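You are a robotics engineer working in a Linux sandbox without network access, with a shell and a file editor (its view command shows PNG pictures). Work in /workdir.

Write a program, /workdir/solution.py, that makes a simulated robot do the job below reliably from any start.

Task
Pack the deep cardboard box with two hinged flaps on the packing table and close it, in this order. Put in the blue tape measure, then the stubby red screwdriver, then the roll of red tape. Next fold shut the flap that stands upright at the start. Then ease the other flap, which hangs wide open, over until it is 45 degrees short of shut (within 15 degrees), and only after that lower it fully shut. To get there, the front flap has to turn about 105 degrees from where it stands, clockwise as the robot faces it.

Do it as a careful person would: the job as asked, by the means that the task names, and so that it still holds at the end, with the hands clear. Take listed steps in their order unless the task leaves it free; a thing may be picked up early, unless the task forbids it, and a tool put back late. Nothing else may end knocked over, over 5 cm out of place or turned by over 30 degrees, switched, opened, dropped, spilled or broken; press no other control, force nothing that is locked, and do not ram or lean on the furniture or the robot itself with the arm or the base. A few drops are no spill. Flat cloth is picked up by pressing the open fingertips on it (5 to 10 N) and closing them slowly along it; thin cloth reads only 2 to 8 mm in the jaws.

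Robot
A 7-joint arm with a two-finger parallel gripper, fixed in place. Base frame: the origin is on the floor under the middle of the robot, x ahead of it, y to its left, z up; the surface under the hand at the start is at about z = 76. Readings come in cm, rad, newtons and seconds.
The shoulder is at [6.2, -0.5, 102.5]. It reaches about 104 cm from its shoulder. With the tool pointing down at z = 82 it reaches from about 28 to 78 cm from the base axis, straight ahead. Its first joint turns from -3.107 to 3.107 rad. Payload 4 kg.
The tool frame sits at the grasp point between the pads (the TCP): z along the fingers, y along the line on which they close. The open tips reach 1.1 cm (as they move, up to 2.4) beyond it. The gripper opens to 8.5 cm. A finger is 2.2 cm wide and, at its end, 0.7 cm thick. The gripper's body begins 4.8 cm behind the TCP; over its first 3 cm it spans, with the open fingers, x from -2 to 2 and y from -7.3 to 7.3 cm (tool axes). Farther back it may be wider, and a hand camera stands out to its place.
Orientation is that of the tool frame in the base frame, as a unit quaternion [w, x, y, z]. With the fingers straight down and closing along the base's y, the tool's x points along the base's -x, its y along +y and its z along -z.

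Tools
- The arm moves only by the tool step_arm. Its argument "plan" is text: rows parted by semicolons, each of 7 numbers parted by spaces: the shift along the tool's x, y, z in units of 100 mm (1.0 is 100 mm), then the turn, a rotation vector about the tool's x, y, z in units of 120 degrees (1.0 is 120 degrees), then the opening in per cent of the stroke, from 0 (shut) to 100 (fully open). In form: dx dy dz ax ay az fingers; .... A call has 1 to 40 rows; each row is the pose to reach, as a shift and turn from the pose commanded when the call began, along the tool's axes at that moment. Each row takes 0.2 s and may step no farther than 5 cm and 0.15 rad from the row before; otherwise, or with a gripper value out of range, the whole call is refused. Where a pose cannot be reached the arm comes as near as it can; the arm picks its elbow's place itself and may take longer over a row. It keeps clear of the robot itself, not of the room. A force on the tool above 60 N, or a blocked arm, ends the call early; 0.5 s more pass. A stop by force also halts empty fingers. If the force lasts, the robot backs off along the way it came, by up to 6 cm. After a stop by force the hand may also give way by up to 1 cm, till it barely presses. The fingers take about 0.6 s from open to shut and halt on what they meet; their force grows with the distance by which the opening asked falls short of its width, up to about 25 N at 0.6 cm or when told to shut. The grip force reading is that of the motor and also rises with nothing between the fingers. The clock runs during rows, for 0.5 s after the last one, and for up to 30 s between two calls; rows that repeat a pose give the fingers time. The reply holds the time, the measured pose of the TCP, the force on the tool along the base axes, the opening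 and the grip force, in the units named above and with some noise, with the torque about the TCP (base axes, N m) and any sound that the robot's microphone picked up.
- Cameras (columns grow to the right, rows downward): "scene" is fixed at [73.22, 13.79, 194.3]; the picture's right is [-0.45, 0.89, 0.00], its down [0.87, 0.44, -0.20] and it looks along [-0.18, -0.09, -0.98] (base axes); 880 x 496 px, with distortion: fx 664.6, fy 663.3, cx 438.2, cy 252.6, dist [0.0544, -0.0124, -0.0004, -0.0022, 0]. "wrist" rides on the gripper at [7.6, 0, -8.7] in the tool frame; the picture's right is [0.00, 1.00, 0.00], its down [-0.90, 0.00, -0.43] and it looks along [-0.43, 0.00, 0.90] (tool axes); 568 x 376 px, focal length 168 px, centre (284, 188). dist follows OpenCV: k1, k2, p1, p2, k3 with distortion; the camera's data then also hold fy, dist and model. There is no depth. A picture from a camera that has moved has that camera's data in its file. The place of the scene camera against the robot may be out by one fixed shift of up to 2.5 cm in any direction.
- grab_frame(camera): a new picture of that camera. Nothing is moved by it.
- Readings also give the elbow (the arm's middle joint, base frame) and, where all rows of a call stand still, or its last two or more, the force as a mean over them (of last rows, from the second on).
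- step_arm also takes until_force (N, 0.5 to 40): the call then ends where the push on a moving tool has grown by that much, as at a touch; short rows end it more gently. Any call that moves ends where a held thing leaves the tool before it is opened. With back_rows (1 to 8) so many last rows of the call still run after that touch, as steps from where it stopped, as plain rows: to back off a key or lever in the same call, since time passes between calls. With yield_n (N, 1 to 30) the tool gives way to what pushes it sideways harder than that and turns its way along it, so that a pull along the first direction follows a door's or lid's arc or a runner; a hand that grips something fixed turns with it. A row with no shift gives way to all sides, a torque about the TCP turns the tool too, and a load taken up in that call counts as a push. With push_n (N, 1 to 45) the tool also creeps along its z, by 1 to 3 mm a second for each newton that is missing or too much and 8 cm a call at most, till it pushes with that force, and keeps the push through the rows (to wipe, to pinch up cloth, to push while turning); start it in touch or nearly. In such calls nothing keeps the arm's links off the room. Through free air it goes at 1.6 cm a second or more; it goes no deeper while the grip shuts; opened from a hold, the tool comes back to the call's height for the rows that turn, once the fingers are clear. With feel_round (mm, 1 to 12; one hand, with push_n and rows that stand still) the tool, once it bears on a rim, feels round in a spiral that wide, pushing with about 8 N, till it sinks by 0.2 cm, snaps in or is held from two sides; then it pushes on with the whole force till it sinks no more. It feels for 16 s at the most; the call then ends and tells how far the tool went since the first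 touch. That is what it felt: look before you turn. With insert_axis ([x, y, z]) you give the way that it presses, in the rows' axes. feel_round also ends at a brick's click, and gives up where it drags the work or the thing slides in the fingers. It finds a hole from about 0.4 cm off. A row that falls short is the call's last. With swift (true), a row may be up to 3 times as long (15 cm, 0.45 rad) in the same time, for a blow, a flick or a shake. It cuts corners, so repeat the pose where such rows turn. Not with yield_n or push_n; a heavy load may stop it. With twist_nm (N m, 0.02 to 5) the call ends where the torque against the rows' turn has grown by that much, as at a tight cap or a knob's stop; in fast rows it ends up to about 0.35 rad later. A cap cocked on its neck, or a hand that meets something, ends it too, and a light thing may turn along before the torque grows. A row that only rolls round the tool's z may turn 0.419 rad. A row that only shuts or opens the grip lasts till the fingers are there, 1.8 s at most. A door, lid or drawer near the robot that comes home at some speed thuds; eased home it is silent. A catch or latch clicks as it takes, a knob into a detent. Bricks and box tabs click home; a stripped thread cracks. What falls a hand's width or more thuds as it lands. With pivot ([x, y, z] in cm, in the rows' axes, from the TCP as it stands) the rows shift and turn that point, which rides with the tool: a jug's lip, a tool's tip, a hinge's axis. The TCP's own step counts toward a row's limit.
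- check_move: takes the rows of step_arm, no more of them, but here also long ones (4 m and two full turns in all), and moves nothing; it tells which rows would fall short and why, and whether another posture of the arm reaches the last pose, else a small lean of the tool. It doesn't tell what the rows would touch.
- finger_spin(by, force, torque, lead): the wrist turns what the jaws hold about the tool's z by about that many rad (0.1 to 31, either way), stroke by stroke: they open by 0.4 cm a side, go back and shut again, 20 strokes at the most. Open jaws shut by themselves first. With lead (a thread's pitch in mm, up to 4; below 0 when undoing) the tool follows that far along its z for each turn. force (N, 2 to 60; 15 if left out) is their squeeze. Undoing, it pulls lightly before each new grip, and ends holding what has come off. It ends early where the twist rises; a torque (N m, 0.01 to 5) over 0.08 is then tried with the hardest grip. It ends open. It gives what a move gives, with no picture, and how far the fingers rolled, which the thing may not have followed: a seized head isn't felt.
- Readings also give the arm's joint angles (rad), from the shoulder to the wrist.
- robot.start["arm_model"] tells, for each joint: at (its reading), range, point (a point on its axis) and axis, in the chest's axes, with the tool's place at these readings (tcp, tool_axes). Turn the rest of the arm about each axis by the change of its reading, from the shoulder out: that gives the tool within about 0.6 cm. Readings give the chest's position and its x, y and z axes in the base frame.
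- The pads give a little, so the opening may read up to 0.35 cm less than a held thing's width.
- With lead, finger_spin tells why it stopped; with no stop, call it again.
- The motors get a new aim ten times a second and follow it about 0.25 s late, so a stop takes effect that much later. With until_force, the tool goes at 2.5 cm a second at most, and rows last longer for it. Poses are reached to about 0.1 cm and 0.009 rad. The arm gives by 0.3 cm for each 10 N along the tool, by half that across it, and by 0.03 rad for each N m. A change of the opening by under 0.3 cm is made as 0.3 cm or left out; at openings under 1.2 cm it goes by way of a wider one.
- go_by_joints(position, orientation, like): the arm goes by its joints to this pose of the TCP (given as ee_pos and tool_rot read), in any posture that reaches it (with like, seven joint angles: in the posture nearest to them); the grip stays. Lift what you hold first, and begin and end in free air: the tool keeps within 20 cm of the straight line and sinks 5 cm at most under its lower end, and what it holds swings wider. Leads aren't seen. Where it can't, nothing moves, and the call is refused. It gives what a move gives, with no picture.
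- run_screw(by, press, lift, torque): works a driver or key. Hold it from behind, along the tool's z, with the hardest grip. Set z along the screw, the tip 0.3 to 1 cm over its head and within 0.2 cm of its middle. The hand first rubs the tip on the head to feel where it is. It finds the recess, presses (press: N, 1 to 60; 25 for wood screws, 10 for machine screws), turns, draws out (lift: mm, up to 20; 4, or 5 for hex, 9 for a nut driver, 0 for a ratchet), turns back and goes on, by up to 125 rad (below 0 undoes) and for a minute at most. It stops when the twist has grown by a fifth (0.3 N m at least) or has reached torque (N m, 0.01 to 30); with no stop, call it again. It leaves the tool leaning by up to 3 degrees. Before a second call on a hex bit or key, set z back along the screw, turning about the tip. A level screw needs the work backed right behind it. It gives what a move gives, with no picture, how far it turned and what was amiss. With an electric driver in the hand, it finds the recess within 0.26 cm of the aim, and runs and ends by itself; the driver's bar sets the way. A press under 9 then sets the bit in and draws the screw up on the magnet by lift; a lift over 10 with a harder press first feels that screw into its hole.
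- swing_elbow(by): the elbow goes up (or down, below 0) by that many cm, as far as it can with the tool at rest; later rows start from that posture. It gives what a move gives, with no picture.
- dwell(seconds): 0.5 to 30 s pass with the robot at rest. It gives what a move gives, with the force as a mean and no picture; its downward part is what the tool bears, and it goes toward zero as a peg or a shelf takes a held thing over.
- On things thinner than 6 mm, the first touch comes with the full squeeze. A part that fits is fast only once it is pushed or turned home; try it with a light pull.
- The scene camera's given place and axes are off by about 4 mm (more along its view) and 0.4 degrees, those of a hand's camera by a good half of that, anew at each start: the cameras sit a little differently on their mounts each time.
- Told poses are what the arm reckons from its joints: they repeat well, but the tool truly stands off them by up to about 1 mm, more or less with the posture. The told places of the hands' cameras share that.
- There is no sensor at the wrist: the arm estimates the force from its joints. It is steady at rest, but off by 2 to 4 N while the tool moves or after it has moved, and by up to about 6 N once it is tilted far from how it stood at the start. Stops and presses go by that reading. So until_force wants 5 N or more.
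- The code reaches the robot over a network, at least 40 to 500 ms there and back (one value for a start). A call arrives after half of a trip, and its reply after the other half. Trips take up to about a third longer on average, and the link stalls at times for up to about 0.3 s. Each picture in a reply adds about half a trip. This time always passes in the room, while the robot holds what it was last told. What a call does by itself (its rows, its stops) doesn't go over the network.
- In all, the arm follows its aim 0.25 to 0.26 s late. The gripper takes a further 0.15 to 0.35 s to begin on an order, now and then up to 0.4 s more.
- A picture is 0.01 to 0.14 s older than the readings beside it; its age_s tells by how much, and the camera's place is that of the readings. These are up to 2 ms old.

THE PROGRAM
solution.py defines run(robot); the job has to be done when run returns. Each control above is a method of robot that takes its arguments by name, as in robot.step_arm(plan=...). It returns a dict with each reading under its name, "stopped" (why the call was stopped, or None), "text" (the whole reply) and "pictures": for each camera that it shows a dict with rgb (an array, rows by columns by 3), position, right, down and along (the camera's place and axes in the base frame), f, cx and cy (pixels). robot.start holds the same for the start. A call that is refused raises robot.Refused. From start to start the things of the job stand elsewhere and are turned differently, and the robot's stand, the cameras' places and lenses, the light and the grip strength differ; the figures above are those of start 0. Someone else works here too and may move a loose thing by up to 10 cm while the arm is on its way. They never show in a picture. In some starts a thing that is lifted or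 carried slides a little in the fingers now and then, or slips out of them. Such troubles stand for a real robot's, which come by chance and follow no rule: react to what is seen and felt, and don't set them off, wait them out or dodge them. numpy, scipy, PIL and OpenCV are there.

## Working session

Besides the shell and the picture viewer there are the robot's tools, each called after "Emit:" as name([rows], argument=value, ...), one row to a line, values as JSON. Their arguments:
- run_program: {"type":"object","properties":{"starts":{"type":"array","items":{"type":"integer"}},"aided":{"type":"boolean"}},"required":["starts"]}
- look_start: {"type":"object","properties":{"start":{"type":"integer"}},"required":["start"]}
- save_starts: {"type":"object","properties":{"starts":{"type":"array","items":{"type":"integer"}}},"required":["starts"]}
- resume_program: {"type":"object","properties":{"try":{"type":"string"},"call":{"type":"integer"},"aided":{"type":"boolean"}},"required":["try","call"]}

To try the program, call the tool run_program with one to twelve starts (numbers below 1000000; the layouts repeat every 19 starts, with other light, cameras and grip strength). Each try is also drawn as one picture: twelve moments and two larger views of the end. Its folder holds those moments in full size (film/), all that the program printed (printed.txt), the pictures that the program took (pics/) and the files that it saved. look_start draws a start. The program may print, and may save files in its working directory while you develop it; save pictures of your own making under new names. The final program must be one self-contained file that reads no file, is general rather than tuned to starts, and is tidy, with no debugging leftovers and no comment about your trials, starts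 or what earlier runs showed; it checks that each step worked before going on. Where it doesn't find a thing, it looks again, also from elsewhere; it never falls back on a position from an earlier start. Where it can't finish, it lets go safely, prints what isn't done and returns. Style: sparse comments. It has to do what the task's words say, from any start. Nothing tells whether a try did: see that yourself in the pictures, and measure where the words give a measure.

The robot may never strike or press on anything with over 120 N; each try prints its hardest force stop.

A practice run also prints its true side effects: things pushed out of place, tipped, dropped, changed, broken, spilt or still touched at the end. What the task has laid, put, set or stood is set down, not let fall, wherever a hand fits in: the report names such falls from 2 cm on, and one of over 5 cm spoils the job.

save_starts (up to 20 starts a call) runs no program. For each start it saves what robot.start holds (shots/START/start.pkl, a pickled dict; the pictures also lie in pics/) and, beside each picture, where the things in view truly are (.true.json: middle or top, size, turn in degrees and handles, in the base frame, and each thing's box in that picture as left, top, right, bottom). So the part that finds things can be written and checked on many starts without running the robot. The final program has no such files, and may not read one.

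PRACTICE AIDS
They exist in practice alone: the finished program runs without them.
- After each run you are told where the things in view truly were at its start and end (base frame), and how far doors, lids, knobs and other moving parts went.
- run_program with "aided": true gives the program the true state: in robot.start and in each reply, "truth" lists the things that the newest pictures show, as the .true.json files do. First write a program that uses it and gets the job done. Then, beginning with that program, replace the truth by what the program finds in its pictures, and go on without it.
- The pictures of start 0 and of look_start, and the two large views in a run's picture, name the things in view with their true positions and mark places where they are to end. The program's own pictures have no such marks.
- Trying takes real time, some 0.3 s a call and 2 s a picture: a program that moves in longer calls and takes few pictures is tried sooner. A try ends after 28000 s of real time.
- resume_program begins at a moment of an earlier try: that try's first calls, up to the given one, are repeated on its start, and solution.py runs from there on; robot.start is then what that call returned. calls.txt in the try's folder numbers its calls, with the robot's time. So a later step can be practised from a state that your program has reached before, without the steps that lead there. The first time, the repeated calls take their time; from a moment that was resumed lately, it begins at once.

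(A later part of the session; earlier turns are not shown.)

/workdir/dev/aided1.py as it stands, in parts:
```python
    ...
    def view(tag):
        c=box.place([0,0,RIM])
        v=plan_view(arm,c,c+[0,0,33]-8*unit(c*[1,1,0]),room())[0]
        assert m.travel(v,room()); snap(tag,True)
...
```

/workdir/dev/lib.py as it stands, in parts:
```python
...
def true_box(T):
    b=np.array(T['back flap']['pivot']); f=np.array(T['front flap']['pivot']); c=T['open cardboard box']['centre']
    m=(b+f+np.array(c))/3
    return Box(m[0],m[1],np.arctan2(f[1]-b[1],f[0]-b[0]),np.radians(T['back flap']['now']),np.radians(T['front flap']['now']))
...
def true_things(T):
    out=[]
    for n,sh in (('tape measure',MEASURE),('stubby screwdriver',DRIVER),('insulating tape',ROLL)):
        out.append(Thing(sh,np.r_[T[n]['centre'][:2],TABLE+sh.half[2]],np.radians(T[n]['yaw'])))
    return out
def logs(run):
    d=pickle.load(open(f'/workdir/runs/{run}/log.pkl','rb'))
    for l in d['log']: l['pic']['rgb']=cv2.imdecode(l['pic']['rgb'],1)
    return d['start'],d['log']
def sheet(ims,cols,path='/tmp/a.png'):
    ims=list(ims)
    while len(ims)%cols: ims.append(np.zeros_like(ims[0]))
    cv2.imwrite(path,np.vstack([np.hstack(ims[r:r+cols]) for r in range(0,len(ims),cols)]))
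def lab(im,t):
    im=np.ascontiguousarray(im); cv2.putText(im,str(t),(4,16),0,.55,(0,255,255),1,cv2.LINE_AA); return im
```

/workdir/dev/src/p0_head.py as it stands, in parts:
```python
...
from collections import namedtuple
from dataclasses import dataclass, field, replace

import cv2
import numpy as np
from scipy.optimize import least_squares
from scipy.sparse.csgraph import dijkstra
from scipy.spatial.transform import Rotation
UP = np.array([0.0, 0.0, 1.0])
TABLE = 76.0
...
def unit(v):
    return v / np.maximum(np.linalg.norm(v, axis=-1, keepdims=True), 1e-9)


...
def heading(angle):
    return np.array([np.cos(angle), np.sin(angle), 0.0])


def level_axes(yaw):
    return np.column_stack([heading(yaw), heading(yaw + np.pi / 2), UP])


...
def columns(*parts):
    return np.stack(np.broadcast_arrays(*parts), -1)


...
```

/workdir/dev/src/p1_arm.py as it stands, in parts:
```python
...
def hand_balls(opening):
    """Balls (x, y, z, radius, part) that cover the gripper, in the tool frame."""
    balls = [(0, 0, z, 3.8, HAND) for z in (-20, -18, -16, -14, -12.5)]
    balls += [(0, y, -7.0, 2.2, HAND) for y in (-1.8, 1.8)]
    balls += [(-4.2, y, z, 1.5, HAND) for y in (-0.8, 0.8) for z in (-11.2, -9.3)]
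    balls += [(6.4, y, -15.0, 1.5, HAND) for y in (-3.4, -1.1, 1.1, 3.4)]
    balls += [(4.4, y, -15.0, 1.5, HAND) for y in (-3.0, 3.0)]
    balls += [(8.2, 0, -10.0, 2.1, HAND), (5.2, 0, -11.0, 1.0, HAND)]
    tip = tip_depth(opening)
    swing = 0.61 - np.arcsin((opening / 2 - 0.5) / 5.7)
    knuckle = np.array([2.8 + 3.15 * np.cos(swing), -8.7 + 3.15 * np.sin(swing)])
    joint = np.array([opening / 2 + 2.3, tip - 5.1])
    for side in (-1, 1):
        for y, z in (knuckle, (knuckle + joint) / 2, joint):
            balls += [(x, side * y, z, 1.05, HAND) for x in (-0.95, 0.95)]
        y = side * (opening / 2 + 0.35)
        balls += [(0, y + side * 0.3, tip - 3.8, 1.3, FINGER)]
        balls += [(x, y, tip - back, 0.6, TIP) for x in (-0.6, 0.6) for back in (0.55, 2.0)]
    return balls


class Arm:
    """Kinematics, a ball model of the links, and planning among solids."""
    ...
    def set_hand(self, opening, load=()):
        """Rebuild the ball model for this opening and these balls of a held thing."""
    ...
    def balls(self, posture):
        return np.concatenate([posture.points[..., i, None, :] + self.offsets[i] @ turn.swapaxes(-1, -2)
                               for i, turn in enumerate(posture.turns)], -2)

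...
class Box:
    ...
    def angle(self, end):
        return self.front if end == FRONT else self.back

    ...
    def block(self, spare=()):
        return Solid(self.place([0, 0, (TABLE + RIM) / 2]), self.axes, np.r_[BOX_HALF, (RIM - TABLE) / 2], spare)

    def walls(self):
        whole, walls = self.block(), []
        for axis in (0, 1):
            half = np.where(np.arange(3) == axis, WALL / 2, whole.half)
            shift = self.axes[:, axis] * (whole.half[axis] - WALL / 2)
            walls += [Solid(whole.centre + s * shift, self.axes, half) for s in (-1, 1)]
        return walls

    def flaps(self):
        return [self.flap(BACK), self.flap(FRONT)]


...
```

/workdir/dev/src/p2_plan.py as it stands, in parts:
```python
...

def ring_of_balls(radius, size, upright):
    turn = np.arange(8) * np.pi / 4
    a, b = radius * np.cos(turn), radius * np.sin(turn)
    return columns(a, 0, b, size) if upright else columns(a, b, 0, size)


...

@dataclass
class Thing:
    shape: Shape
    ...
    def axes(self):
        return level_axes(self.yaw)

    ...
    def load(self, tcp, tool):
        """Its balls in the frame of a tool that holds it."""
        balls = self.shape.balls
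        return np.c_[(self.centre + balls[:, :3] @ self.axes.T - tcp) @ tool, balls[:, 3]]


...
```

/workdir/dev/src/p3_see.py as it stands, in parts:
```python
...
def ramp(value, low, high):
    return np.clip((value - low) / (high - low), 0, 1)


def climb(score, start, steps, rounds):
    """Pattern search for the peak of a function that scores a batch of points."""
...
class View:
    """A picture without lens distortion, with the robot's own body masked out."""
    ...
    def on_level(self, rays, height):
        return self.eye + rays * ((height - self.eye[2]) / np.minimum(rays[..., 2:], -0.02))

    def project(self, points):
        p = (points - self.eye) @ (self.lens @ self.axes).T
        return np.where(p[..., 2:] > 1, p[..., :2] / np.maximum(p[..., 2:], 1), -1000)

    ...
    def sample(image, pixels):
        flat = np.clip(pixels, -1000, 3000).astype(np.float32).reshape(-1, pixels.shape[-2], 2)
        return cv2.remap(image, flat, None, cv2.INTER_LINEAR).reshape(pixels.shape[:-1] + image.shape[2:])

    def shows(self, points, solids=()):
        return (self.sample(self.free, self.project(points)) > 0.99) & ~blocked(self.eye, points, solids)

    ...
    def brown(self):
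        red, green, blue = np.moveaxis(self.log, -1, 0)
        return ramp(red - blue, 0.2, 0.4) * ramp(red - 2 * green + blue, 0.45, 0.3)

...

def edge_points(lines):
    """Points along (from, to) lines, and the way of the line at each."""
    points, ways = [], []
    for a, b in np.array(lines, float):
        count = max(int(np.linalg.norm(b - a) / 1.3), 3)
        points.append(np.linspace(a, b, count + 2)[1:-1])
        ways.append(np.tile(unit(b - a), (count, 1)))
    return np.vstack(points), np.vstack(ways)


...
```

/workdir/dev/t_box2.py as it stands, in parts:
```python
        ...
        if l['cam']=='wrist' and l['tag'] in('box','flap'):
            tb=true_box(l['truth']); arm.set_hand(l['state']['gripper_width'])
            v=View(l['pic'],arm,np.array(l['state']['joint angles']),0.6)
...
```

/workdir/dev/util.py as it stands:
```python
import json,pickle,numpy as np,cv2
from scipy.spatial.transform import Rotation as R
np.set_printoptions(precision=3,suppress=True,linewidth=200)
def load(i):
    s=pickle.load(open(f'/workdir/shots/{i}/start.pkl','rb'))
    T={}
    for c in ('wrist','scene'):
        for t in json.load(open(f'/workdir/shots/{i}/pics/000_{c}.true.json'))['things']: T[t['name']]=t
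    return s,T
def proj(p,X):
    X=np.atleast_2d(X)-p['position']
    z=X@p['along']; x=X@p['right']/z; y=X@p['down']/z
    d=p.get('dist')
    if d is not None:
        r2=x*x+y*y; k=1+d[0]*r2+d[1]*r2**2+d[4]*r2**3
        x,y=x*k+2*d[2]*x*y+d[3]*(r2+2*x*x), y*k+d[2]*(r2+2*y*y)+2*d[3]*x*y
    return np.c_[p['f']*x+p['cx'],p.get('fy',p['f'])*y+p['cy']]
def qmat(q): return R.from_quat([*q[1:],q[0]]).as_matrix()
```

View /tmp/a.png

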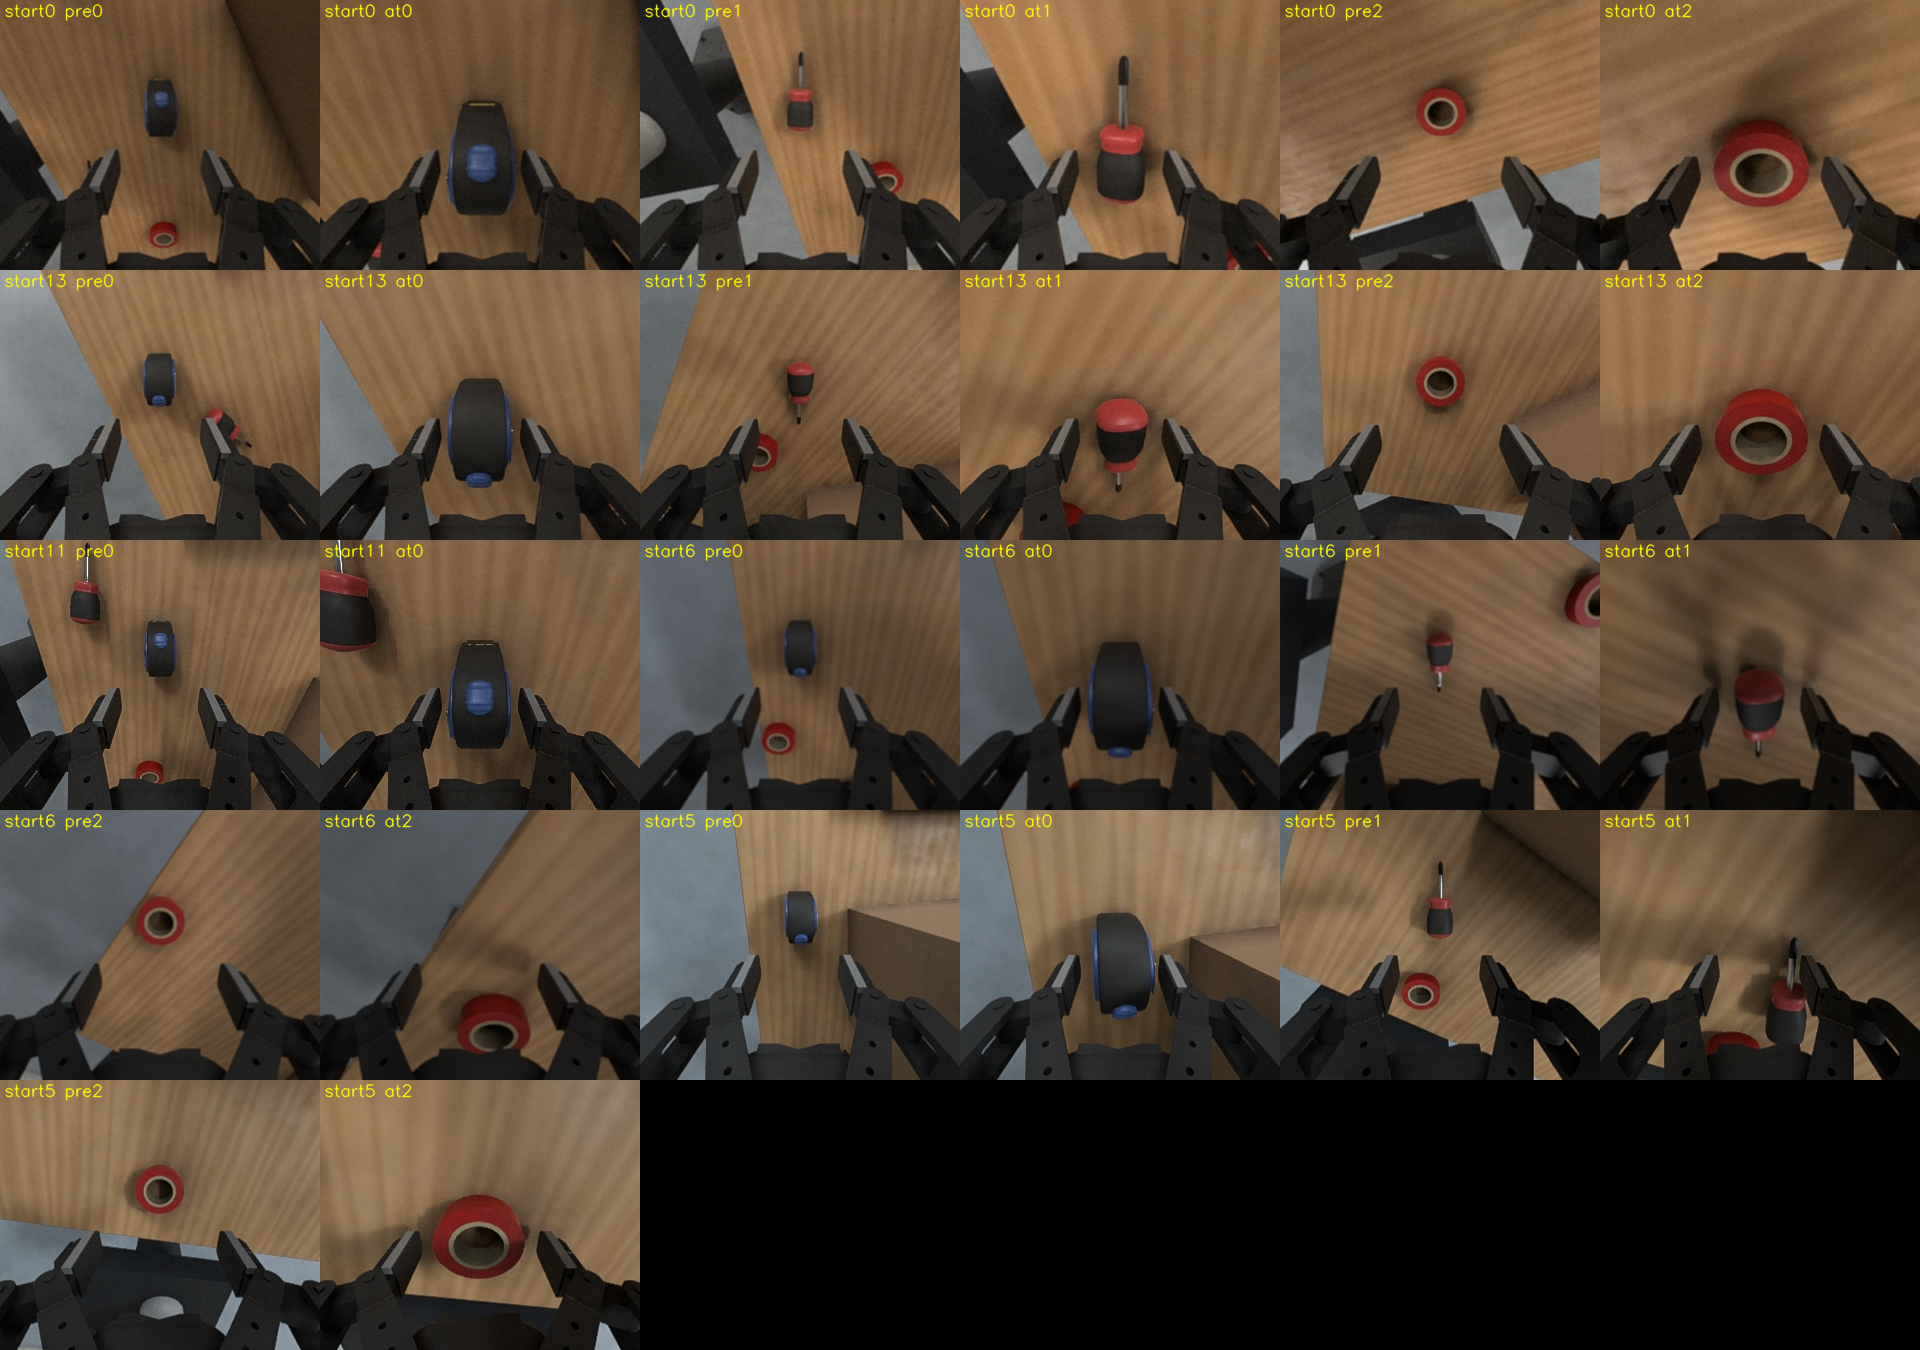

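View /tmp/b.png

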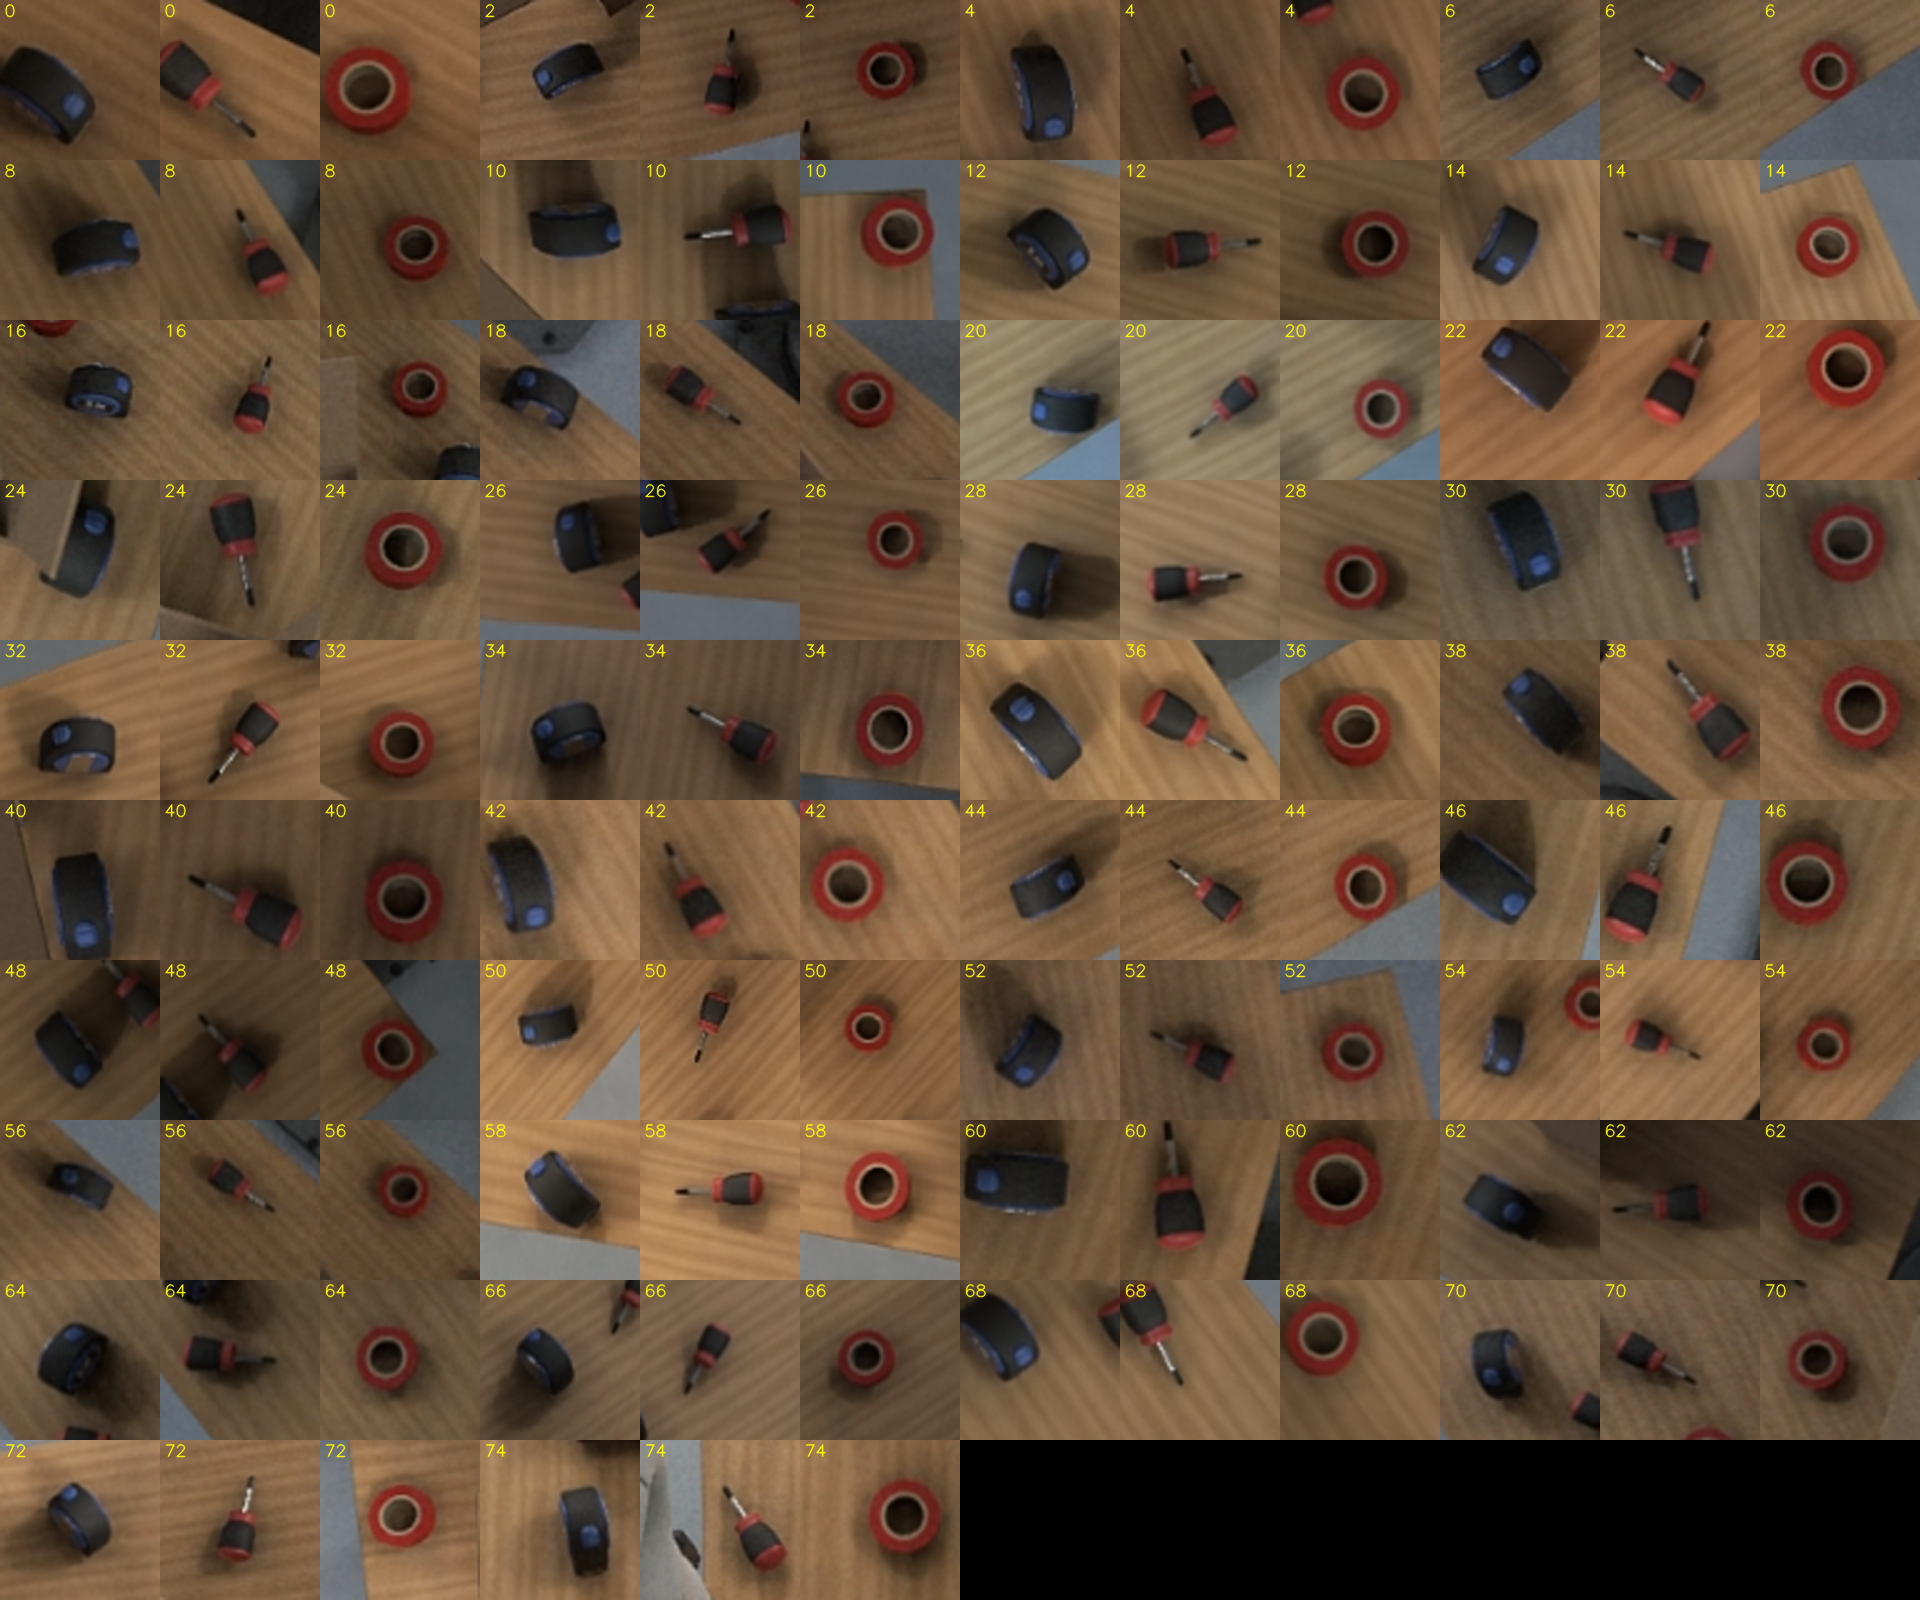

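```bash
cd /workdir/dev; export OMP_NUM_THREADS=1; cat > d4.py <<'E'
from lib import *
# rectify onto the thing's mid plane, for views from aside
rows=[]
def views():
    for run in ('005_start0','006_start13','006_start11','006_start6','006_start5'):
        s,L=logs(run)
        for l in L:
            if l['cam']=='wrist': yield l['pic'],l['truth'],run+l['tag']
    for i in range(76):
        s,T=load(i); yield s['pictures']['wrist'],T,str(i)
c=[]
for p,T,tag in views():
    t=T.get('tape measure')
    if not t or t['centre'][2]>80: continue
    C=np.array(t['centre']); ax=level_axes(np.radians(t['yaw'])); d=(p['position']-C)@ax; u=proj(p,C)[0]
    if (C-p['position'])@p['along']<3 or not(20<u[0]<548 and 10<u[1]<250): continue
    c.append((abs(d[1])/np.linalg.norm(d)**2,p,C,ax,d,tag))
c.sort(key=lambda a:-a[0]); ims=[]
for _,p,C,ax,d,tag in c[:18]:
    g=np.linspace(-5,5,300); X,Z=np.meshgrid(g,-g)
    P=C+X[...,None]*ax[:,0]+Z[...,None]*UP+np.sign(d[1])*1.5*ax[:,1]
    uv=(proj(p,P.reshape(-1,3))-.5).reshape(300,300,2).astype(np.float32)
    im=cv2.remap(p['rgb'][...,::-1].copy(),uv,None,cv2.INTER_CUBIC); im=(255*(im/255.)**.6).astype(np.uint8)
    cv2.rectangle(im,(int(150-3.6*30),int(150-3.35*30)),(int(150+3.6*30),int(150+3.35*30)),(0,255,0),1)
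    ims.append(lab(im,tag[-14:]+str(d.round())))
sheet(ims,6)
E
python d4.py
```

```text
(no output)
```

View /tmp/a.png

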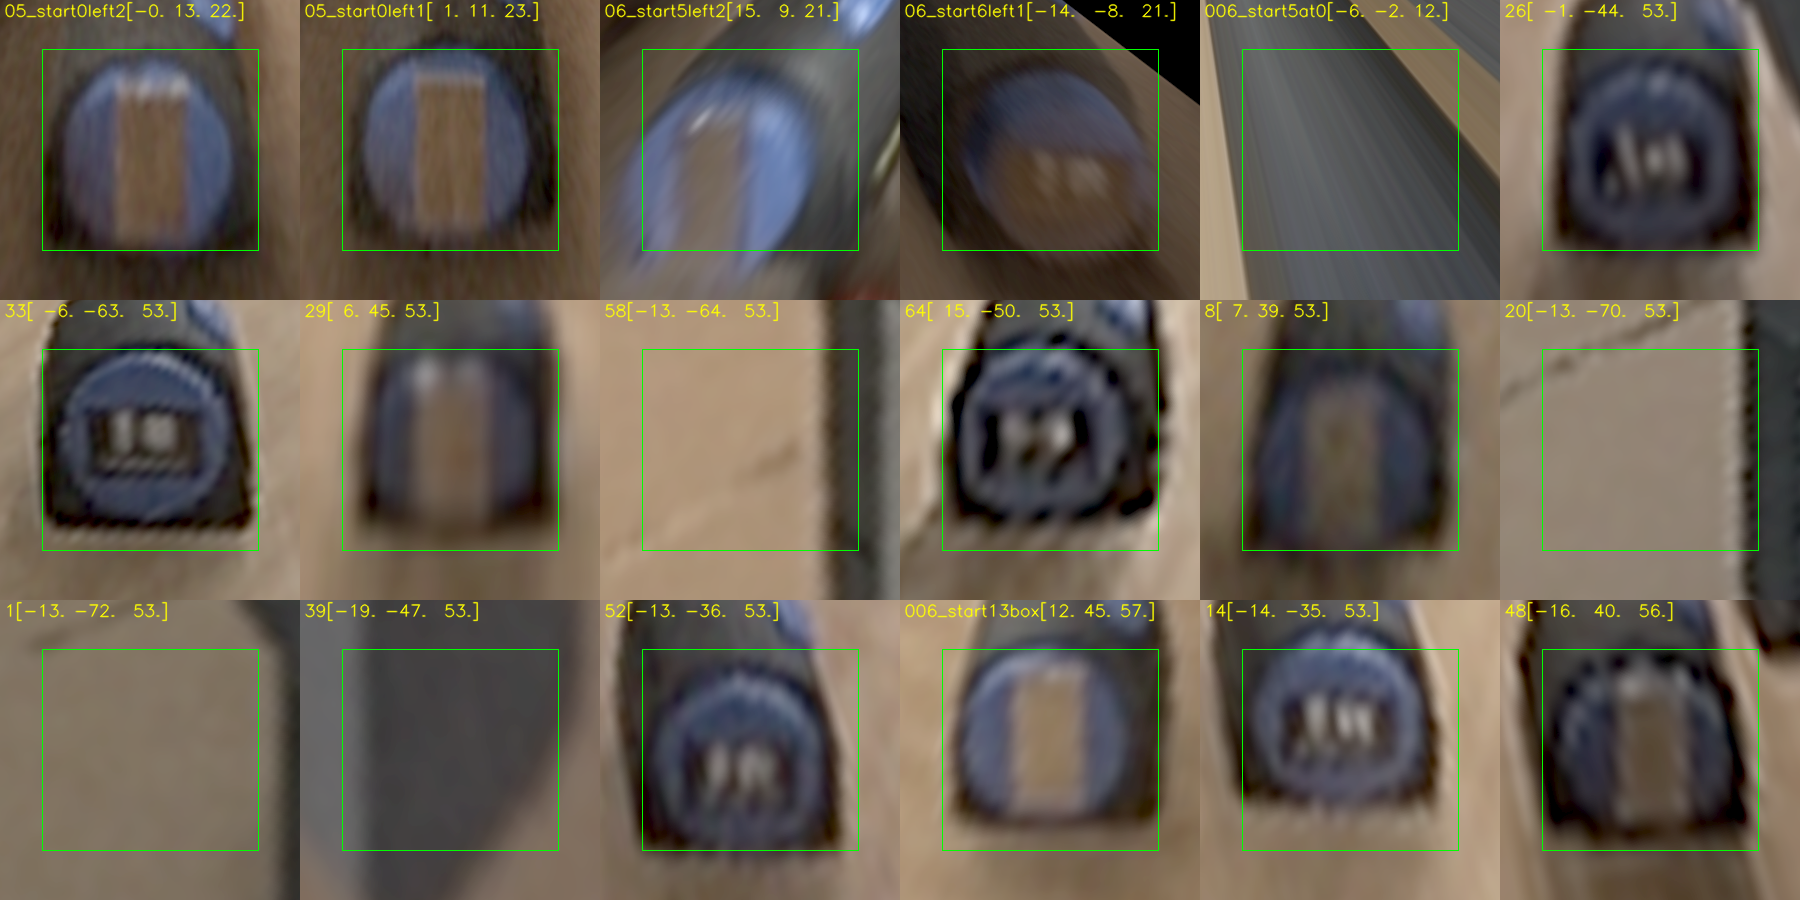

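```bash
cd /workdir/dev; export OMP_NUM_THREADS=1; python - <<'E'
s=open('src/p1_arm.py').read()
s=s.replace('''    for side in (-1, 1):
        for y, z in (knuckle, (knuckle + joint) / 2, joint):''','''    inner = np.array([opening / 2 + 1.1, tip - 5.0])
    for side in (-1, 1):
        for y, z in (knuckle, (knuckle + joint) / 2, joint, inner, (inner + [1.3, -8.0]) / 2):''')
open('src/p1_arm.py','w').write(s)
E
cat > d5.py <<'E'
from lib import *
import collections
S=collections.defaultdict(list)
def add(v,T,tb):
    lg=v.log; br=v.brown()*v.free>0.8
    ch=np.dstack([lg[...,0]-lg[...,1],lg[...,1]-lg[...,2],lg.mean(-1)])
    c0=np.median(ch[br],0); S['cast'].append(c0)
    # grey
    for n,pts in (('tape measure',{'body':(-1.2,0,3.0),'button':(1.9,0,2.7)}),('stubby screwdriver',{'grip':(-2.6,0,1.6),'collar':(-0.5,0,1.1),'shaft':(2,0,.2)}),('insulating tape',{'ring':(2.5,0,.95),'ring2':(-2.5,0,.95),'hole':(0,0,0),'wood':(4.5,0,-.95),'wood2':(-4.5,0,-.95)})):
        if n not in T: continue
        t=T[n]
        for k,p in pts.items():
            X=np.array([t['centre']])+level_axes(np.radians(t['yaw']))@p
            if v.shows(X,[tb.block()]+tb.flaps())[0]: S[k].append(v.sample(ch,v.project(X))[0]-c0)
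for i in range(76):
    s,T=load(i); arm=Arm(s); tb=true_box(T); q=np.array(s['joint angles'])
    v=View(s['pictures']['wrist'],arm,q,.6); add(v,T,tb)
for k,a in S.items():
    a=np.array(a); print(k,len(a)); print(np.percentile(np.c_[a,a[:,0]+a[:,1],a[:,0]-a[:,1]],[2,10,50,90,98],axis=0).T)
E
python d5.py
```

```text
cast 76
[[ 0.179  0.198  0.237  0.276  0.297]
 [ 0.229  0.249  0.304  0.335  0.374]
 [ 3.973  4.255  4.524  4.719  4.836]
 [ 0.419  0.464  0.54   0.606  0.654]
 [-0.1   -0.091 -0.065 -0.033 -0.004]]
body 67
[[-0.249 -0.23  -0.207 -0.13  -0.087]
 [-0.308 -0.29  -0.261 -0.191 -0.141]
 [-1.143 -1.06  -0.844 -0.261  0.103]
 [-0.539 -0.514 -0.471 -0.328 -0.234]
 [-0.009  0.02   0.056  0.081  0.107]]
button 67
[[-0.447 -0.43  -0.355 -0.243 -0.126]
 [-0.7   -0.674 -0.6   -0.404 -0.274]
 [-0.837 -0.706 -0.406 -0.093 -0.052]
 [-1.142 -1.102 -0.964 -0.64  -0.441]
 [ 0.068  0.178  0.235  0.269  0.3  ]]
grip 68
[[-0.234 -0.223 -0.179 -0.086  0.015]
 [-0.308 -0.293 -0.263 -0.206 -0.188]
 [-1.036 -0.917 -0.722 -0.367 -0.165]
 [-0.53  -0.506 -0.44  -0.306 -0.219]
 [ 0.02   0.048  0.091  0.142  0.275]]
collar 68
[[ 0.072  0.118  0.291  0.413  0.473]
 [-0.292 -0.28  -0.254 -0.205 -0.168]
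 [-0.905 -0.682 -0.318  0.001  0.233]
 [-0.184 -0.128  0.06   0.184  0.218]
 [ 0.324  0.374  0.537  0.656  0.734]]
shaft 69
[[-0.196 -0.167 -0.11  -0.037 -0.015]
 [-0.269 -0.246 -0.157 -0.067 -0.037]
 [-0.384 -0.254 -0.016  0.432  0.695]
 [-0.456 -0.408 -0.255 -0.108 -0.059]
 [ 0.003  0.019  0.05   0.078  0.091]]
ring 69
[[ 0.061  0.254  0.508  0.764  0.926]
 [-0.266 -0.184 -0.111 -0.041  0.034]
 [-0.811 -0.695 -0.422  0.06   0.374]
 [-0.194  0.096  0.412  0.667  0.785]
 [ 0.282  0.344  0.589  0.906  1.07 ]]
ring2 69
[[ 0.063  0.214  0.448  0.644  0.72 ]
 [-0.183 -0.156 -0.103 -0.049 -0.01 ]
 [-0.754 -0.576 -0.36   0.054  0.302]
 [-0.066  0.094  0.331  0.531  0.633]
 [ 0.185  0.317  0.552  0.75   0.833]]
hole 69
[[-0.038 -0.02   0.01   0.053  0.098]
 [-0.056 -0.027  0.035  0.124  0.17 ]
 [-1.592 -1.427 -1.074 -0.548 -0.297]
 [-0.064 -0.031  0.061  0.157  0.233]
 [-0.16  -0.118 -0.03   0.035  0.107]]
wood 69
[[-0.256 -0.047  0.015  0.101  0.267]
 [-0.355 -0.215  0.016  0.046  0.061]
 [-0.439 -0.269 -0.1    0.336  0.678]
 [-0.582 -0.19   0.038  0.115  0.267]
 [-0.051 -0.027 -0.001  0.156  0.258]]
wood2 69
[[-0.005  0.     0.024  0.18   0.417]
 [-0.112 -0.027  0.019  0.058  0.08 ]
 [-0.543 -0.421 -0.145  0.256  0.593]
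 [-0.025 -0.004  0.063  0.182  0.361]
 [-0.048 -0.033  0.007  0.235  0.499]]
```

```bash
cd /workdir/dev; export OMP_NUM_THREADS=1; python - <<'E'
s=open('src/p2_plan.py').read()
a=s.index('def ring_of_balls'); b=s.index('@dataclass\nclass Thing')
s=s[:a]+'''RED, DARK, BLUE, METAL, HOLE, AROUND = range(6)


def hoops(axis, sections, centre=(0, 0, 0), count=20):
    """Points on circles round an axis; each section is (place along the axis, radius)."""
    turn = np.arange(count) * 2 * np.pi / count
    points = np.vstack([columns(at, r * np.cos(turn), r * np.sin(turn)) for at, r in sections])
    return np.roll(points, axis, axis=1) + centre


def prism(outline, half_width):
    return np.array([(x, y, z) for x, z in outline for y in (-half_width, half_width)])


def ring_of_balls(axis, radius, size):
    return np.c_[hoops(axis, [(0, radius)], count=8), np.full(8, size)]


@dataclass(frozen=True, eq=False)
class Shape:
    """A thing in one resting pose. The jaws lie along its x and close along its y."""
    half: np.ndarray
    balls: np.ndarray
    looks: list  # convex parts as (colour, points); the first colour is the one to search for
    width: float
    opening: float
    tips: float  # height of the fingertips in the grasp
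    leans: tuple  # tolerable lean of the hand about y and about x
    grip: float = 0.0  # x of the place to hold
    round: bool = False

    def rolled(self, degrees, **grasp):
        """The same thing, tipped over about its x."""
        turn = Rotation.from_euler("x", degrees, degrees=True).as_matrix().T
        return replace(self, half=np.abs(self.half @ turn), balls=np.c_[self.balls[:, :3] @ turn, self.balls[:, 3]],
                       looks=[(colour, points @ turn) for colour, points in self.looks], **grasp)


MEASURE = Shape(
    np.array([3.6, 1.6, 3.35]), ring_of_balls(1, 1.75, 1.6),
    [(DARK, np.vstack([hoops(1, [(-1.35, 3.1), (1.35, 3.1)], (-0.25, 0, 0)),
                       prism([(-3.3, -3.3), (3.5, -3.3), (3.0, 0.5)], 1.2)])),
     (BLUE, prism([(1.2, 3.2), (1.1, 2.8), (2.2, 2.0), (2.5, 2.4)], 0.55)),
     *[(BLUE, hoops(1, [(1.4 * side, 2.7), (1.55 * side, 2.6)], (-0.2, 0, -0.2))) for side in (-1, 1)]],
    width=3.2, opening=6.0, tips=2.6, leans=(0.45, 0.22))
DRIVER = Shape(
    np.array([4.75, 1.8, 1.65]),
    np.array([[-3.1, 0, 0, 1.65], [-1.4, 0, 0, 1.65], [1.5, 0, 0, 0.6], [4.3, 0, 0, 0.45]]),
    [(RED, hoops(0, [(-4.7, 0.7), (-4.45, 1.35), (-4.0, 1.6)])),
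     (DARK, hoops(0, [(-4.0, 1.6), (-3.0, 1.65), (-1.2, 1.25)])),
     (RED, hoops(0, [(-1.2, 1.15), (-0.2, 1.2)])),
     (METAL, hoops(0, [(-0.2, 0.22), (3.6, 0.22)], count=6)),
     (DARK, hoops(0, [(3.6, 0.22), (4.7, 0.12)], count=6))],
    width=3.4, opening=6.2, tips=0.35, leans=(0.35, 0.12), grip=-2.3)
ROLL = Shape(
    np.array([3.1, 3.1, 0.95]), ring_of_balls(2, 2.15, 0.95),
    [(RED, hoops(2, [(-0.95, 3.0), (0.95, 3.0)])), *[(HOLE, hoops(2, [(z, 1.9)])) for z in (-0.95, 0.95)]],
    width=6.2, opening=8.5, tips=0.25, leans=(0.25, 0.04), round=True)

# What to pack, in order: its name, the ways it may lie, and where along the box it goes.
Item = namedtuple("Item", "name shapes slot")
ITEMS = [
    Item("tape measure", [MEASURE, *[MEASURE.rolled(turn, width=6.5, opening=8.5, tips=0.35, leans=(0.3, 0.06))
                                     for turn in (-90, 90)]], -9.0),
    Item("screwdriver", [DRIVER], 9.0),
    Item("roll of tape", [ROLL, ROLL.rolled(90, width=1.9, opening=5.5, tips=2.2, leans=(0.45, 0.22), round=False)], 0.0),
]


'''+s[b:]
open('src/p2_plan.py','w').write(s)

s=open('src/p3_see.py').read()
s=s.replace('''

def edge_points(lines):''','''
    @cached_property
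    def colours(self):
        """How red, dark, blue and other than brown each pixel is, judged against the browns in view."""
        red, green, blue = np.moveaxis(self.log, -1, 0)
        brown = self.brown() * self.free
        brown = brown >= 0.8 * brown.max()
        hue, warmth, light = (a - np.median(a[brown]) for a in (red - 2 * green + blue, red - blue, green))
        reddish = ramp(hue, 0.12, 0.36) * ramp(warmth, -0.45, -0.25)
        plain = ramp(warmth, -0.14, -0.36) * (1 - reddish)
        return np.dstack([reddish, plain * ramp(light, 0.1, -0.45), ramp(warmth, -0.55, -0.8), plain])


def edge_points(lines):''')
s+='''class Patch:
    """An evenly scaled cut-out of a view round a point, to hold drawings of a thing against."""
    SIZE, CELL = 100, 0.2

    def __init__(self, view, centre, solids):
        along = unit(centre - view.eye)
        right = unit(np.cross(view.axes[1], along))
        self.eye, self.axes = view.eye, np.array([right, np.cross(along, right), along])
        self.focal = np.linalg.norm(centre - view.eye) / self.CELL
        steps = (np.arange(self.SIZE) - self.SIZE / 2) / self.focal
        points = view.on_level(unit(columns(steps, steps[:, None], 1) @ self.axes), centre[2])
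        red, dark, blue, plain = np.moveaxis(view.sample(view.colours, view.project(points)), -1, 0)
        self.fits = np.array([red, np.maximum(dark, 0.7 * blue), np.maximum(blue, 0.4 * dark), 0.3 + 0.7 * plain, 1 - red,
                              (1 - np.maximum(red, dark)) * (1 - 0.4 * plain)])
        self.shown = view.shows(points, solids)

    def draw(self, thing):
        parts = [(colour, (points @ thing.axes.T + thing.centre - self.eye) @ self.axes.T)
                 for colour, points in thing.shape.looks]
        parts.sort(key=lambda part: -np.linalg.norm(part[1].mean(0)))
        hulls = [cv2.convexHull(np.int32(16 * (self.focal * p[:, :2] / np.maximum(p[:, 2:], 1) + self.SIZE / 2)))
                 for _, p in parts]
        paint = np.full((self.SIZE, self.SIZE), 255, np.uint8)
        cv2.polylines(paint, hulls, True, AROUND, 9, cv2.LINE_8, 4)
        for (colour, _), hull in zip(parts, hulls):
            cv2.fillConvexPoly(paint, hull, colour, cv2.LINE_8, 4)
        return paint

    def match(self, thing):
        """From 0 to 1, how well all colours agree with the thing's; hidden parts count as doubtful."""
        paint = self.draw(thing)
        rows, cols = np.nonzero(paint < 255)
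        colour, shown = paint[rows, cols], self.shown[rows, cols]
        weight = np.where(shown, 1, 0.35)
        agree = np.bincount(colour, weight * np.where(shown, self.fits[colour, rows, cols], 0.45), 6)
        area = np.bincount(colour, weight, 6) + 1e-6
        return np.exp(np.average(np.log(agree / area + 0.02), weights=np.sqrt(area)))


def fit_thing(view, shape, spot, yaws, solids):
    """The best pose of a shape with its grip near a spot, tried from these yaws, and how well it matches."""
    patch = Patch(view, spot, solids)

    def at(pose):
        return Thing(shape, spot + [*pose[:2], 0] - shape.grip * heading(pose[2]), pose[2])

    def score(poses):
        return np.array([patch.match(at(pose)) - (np.hypot(*pose[:2]) > 4) for pose in poses])

    poses = columns(0, 0, np.array(yaws[:1] if shape.round else yaws))
    pose, match = max((climb(score, pose, [0.8, 0.8, 0.2], 2) for pose in poses[np.argsort(-score(poses))[:3]]),
                      key=lambda fit: fit[1])
    if match > 0.4:
        pose, match = climb(score, pose, [0.2, 0.2, 0.05], 3)
    return at(pose), match


def colour_spots(view, colour, height, solids, count):
    """Places at this height where a thing-sized blob of a colour lies amid brown."""
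    points = columns(*np.meshgrid(np.arange(0, 115, 0.5), np.arange(-80, 80, 0.5)), height)
    shown = np.float32(view.shows(points, solids))
    colours = view.sample(view.colours, view.project(points)) * shown[..., None]
    blob = cv2.GaussianBlur(colours[..., colour], (0, 0), 3.5) - cv2.GaussianBlur(colours[..., colour], (0, 0), 9)
    blob *= cv2.GaussianBlur(shown - colours[..., METAL], (0, 0), 9)
    peaks = (blob == cv2.dilate(blob, np.ones((9, 9)))) & (blob > 0.015)
    return points[peaks][np.argsort(-blob[peaks])[:count]]


def search_thing(view, shapes, solids):
    """The best match of any of these shapes anywhere in a view."""
    fits = [fit_thing(view, shape, spot, np.arange(12) * np.pi / 6, solids) for shape in shapes
            for spot in colour_spots(view, shape.looks[0][0], TABLE + shape.half[2], solids, 4)]
    return max(fits, key=lambda fit: fit[1], default=(None, 0))


'''
open('src/p3_see.py','w').write(s)
s=open('src/p0_head.py').read()
s=s.replace("from dataclasses import dataclass, field, replace\n","from dataclasses import dataclass, replace\nfrom functools import cached_property\n").replace("from scipy.optimize import least_squares\n","")
open('src/p0_head.py','w').write(s)
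E
cat > t_thing.py <<'E'
from lib import *
import time
ims=[]
for run in ('005_start0','006_start13','006_start11','006_start6','006_start5'):
    s,L=logs(run); arm=Arm(s)
    for l in L:
        if l['cam']=='wrist' and l['tag'][:-1] in('pre','at'):
            k=int(l['tag'][-1]); tb=true_box(l['truth']); arm.set_hand(l['state']['gripper_width'])
            v=View(l['pic'],arm,np.array(l['state']['joint angles']),0.3); so=tb.walls()+tb.flaps()
            t=true_things(l['truth'])[k]; t0=time.time()
            f,m=search_thing(v,ITEMS[k].shapes,so)
            if f is None: print(run,l['tag'],'none'); continue
            P=Patch(v,t.centre,so)
            print(run,l['tag'],ITEMS[k].shapes.index(f.shape),'m %.2f true m %.2f'%(m,P.match(t)),((f.centre-t.centre)@t.axes)[:2].round(2),'yaw %.1f'%np.degrees(np.angle(np.exp(1j*(f.yaw-t.yaw)))),'t %.2f'%(time.time()-t0))
            st=(np.arange(300)/3-50-1/3)/P.focal
            uv=v.project(v.on_level(unit(columns(st,st[:,None],1)@P.axes),77))
            im=v.sample(l['pic']['rgb'][...,::-1].copy(),uv); im=(255*(im/255.)**.7).astype(np.uint8)
            pa=cv2.resize(P.draw(f),None,fx=3,fy=3,interpolation=cv2.INTER_NEAREST); pa[pa==AROUND]=255
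            sh=cv2.resize(np.uint8(P.shown),None,fx=3,fy=3,interpolation=cv2.INTER_NEAREST)
            im[sh==0]//=2
            im[(pa!=np.roll(pa,1,0))|(pa!=np.roll(pa,1,1))]=(0,255,0)
            ims.append(lab(im,run[4:]+l['tag']))
sheet(ims,6)
E
python t_thing.py
```

```text
005_start0 pre0 0 m 0.87 true m 0.85 [ 0.09 -0.19] yaw 3.9 t 0.67
005_start0 at0 0 m 0.81 true m 0.81 [-0.22 -0.45] yaw 15.3 t 0.69
005_start0 pre1 0 m 0.92 true m 0.81 [ 0.58 -0.14] yaw -1.2 t 0.16
005_start0 at1 0 m 0.91 true m 0.85 [ 0.35 -0.24] yaw 0.2 t 0.16
005_start0 pre2 0 m 0.94 true m 0.94 [0.11 0.09] yaw 165.5 t 0.16
005_start0 at2 0 m 0.93 true m 0.90 [ 0.15 -0.06] yaw -170.8 t 0.17
006_start13 pre0 0 m 0.84 true m 0.82 [ 0.28 -0.11] yaw 3.0 t 0.53
006_start13 at0 0 m 0.76 true m 0.72 [0.72 0.3 ] yaw -13.4 t 0.30
006_start13 pre1 0 m 0.74 true m 0.79 [-4.59  0.06] yaw -179.0 t 0.17
006_start13 at1 0 m 0.72 true m 0.80 [-4.51 -0.03] yaw 179.8 t 0.11
006_start13 pre2 0 m 0.95 true m 0.94 [-0.07 -0.07] yaw -54.0 t 0.16
006_start13 at2 0 m 0.97 true m 0.94 [-0.03 -0.11] yaw -51.2 t 0.16
006_start11 pre0 0 m 0.89 true m 0.85 [-0.05 -0.1 ] yaw 1.4 t 0.66
006_start11 at0 0 m 0.87 true m 0.86 [ 0.15 -0.25] yaw 4.9 t 0.67
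006_start6 pre0 0 m 0.84 true m 0.79 [0.09 0.2 ] yaw 7.9 t 0.57
006_start6 at0 0 m 0.79 true m 0.73 [-0.12  0.34] yaw 9.4 t 0.42
006_start6 pre1 0 m 0.74 true m 0.83 [-4.58  0.08] yaw 178.8 t 0.20
006_start6 at1 0 m 0.72 true m 0.82 [-7.65 19.86] yaw 88.2 t 0.16
006_start6 pre2 0 m 0.96 true m 0.94 [-0.05 -0.13] yaw -58.3 t 0.15
006_start6 at2 0 m 0.94 true m 0.93 [-0.07 -0.09] yaw -41.4 t 0.16
006_start5 pre0 0 m 0.87 true m 0.85 [-0.04 -0.25] yaw 0.6 t 0.42
006_start5 at0 0 m 0.89 true m 0.84 [-0.04 -0.3 ] yaw -0.9 t 0.43
006_start5 pre1 0 m 0.90 true m 0.71 [ 0.83 -0.07] yaw -0.3 t 0.16
006_start5 at1 0 m 0.83 true m 0.72 [1.24 0.17] yaw -0.6 t 0.16
006_start5 pre2 0 m 0.97 true m 0.90 [-0.26  0.07] yaw 115.1 t 0.17
006_start5 at2 0 m 0.99 true m 0.88 [-0.34  0.13] yaw 131.5 t 0.16
```

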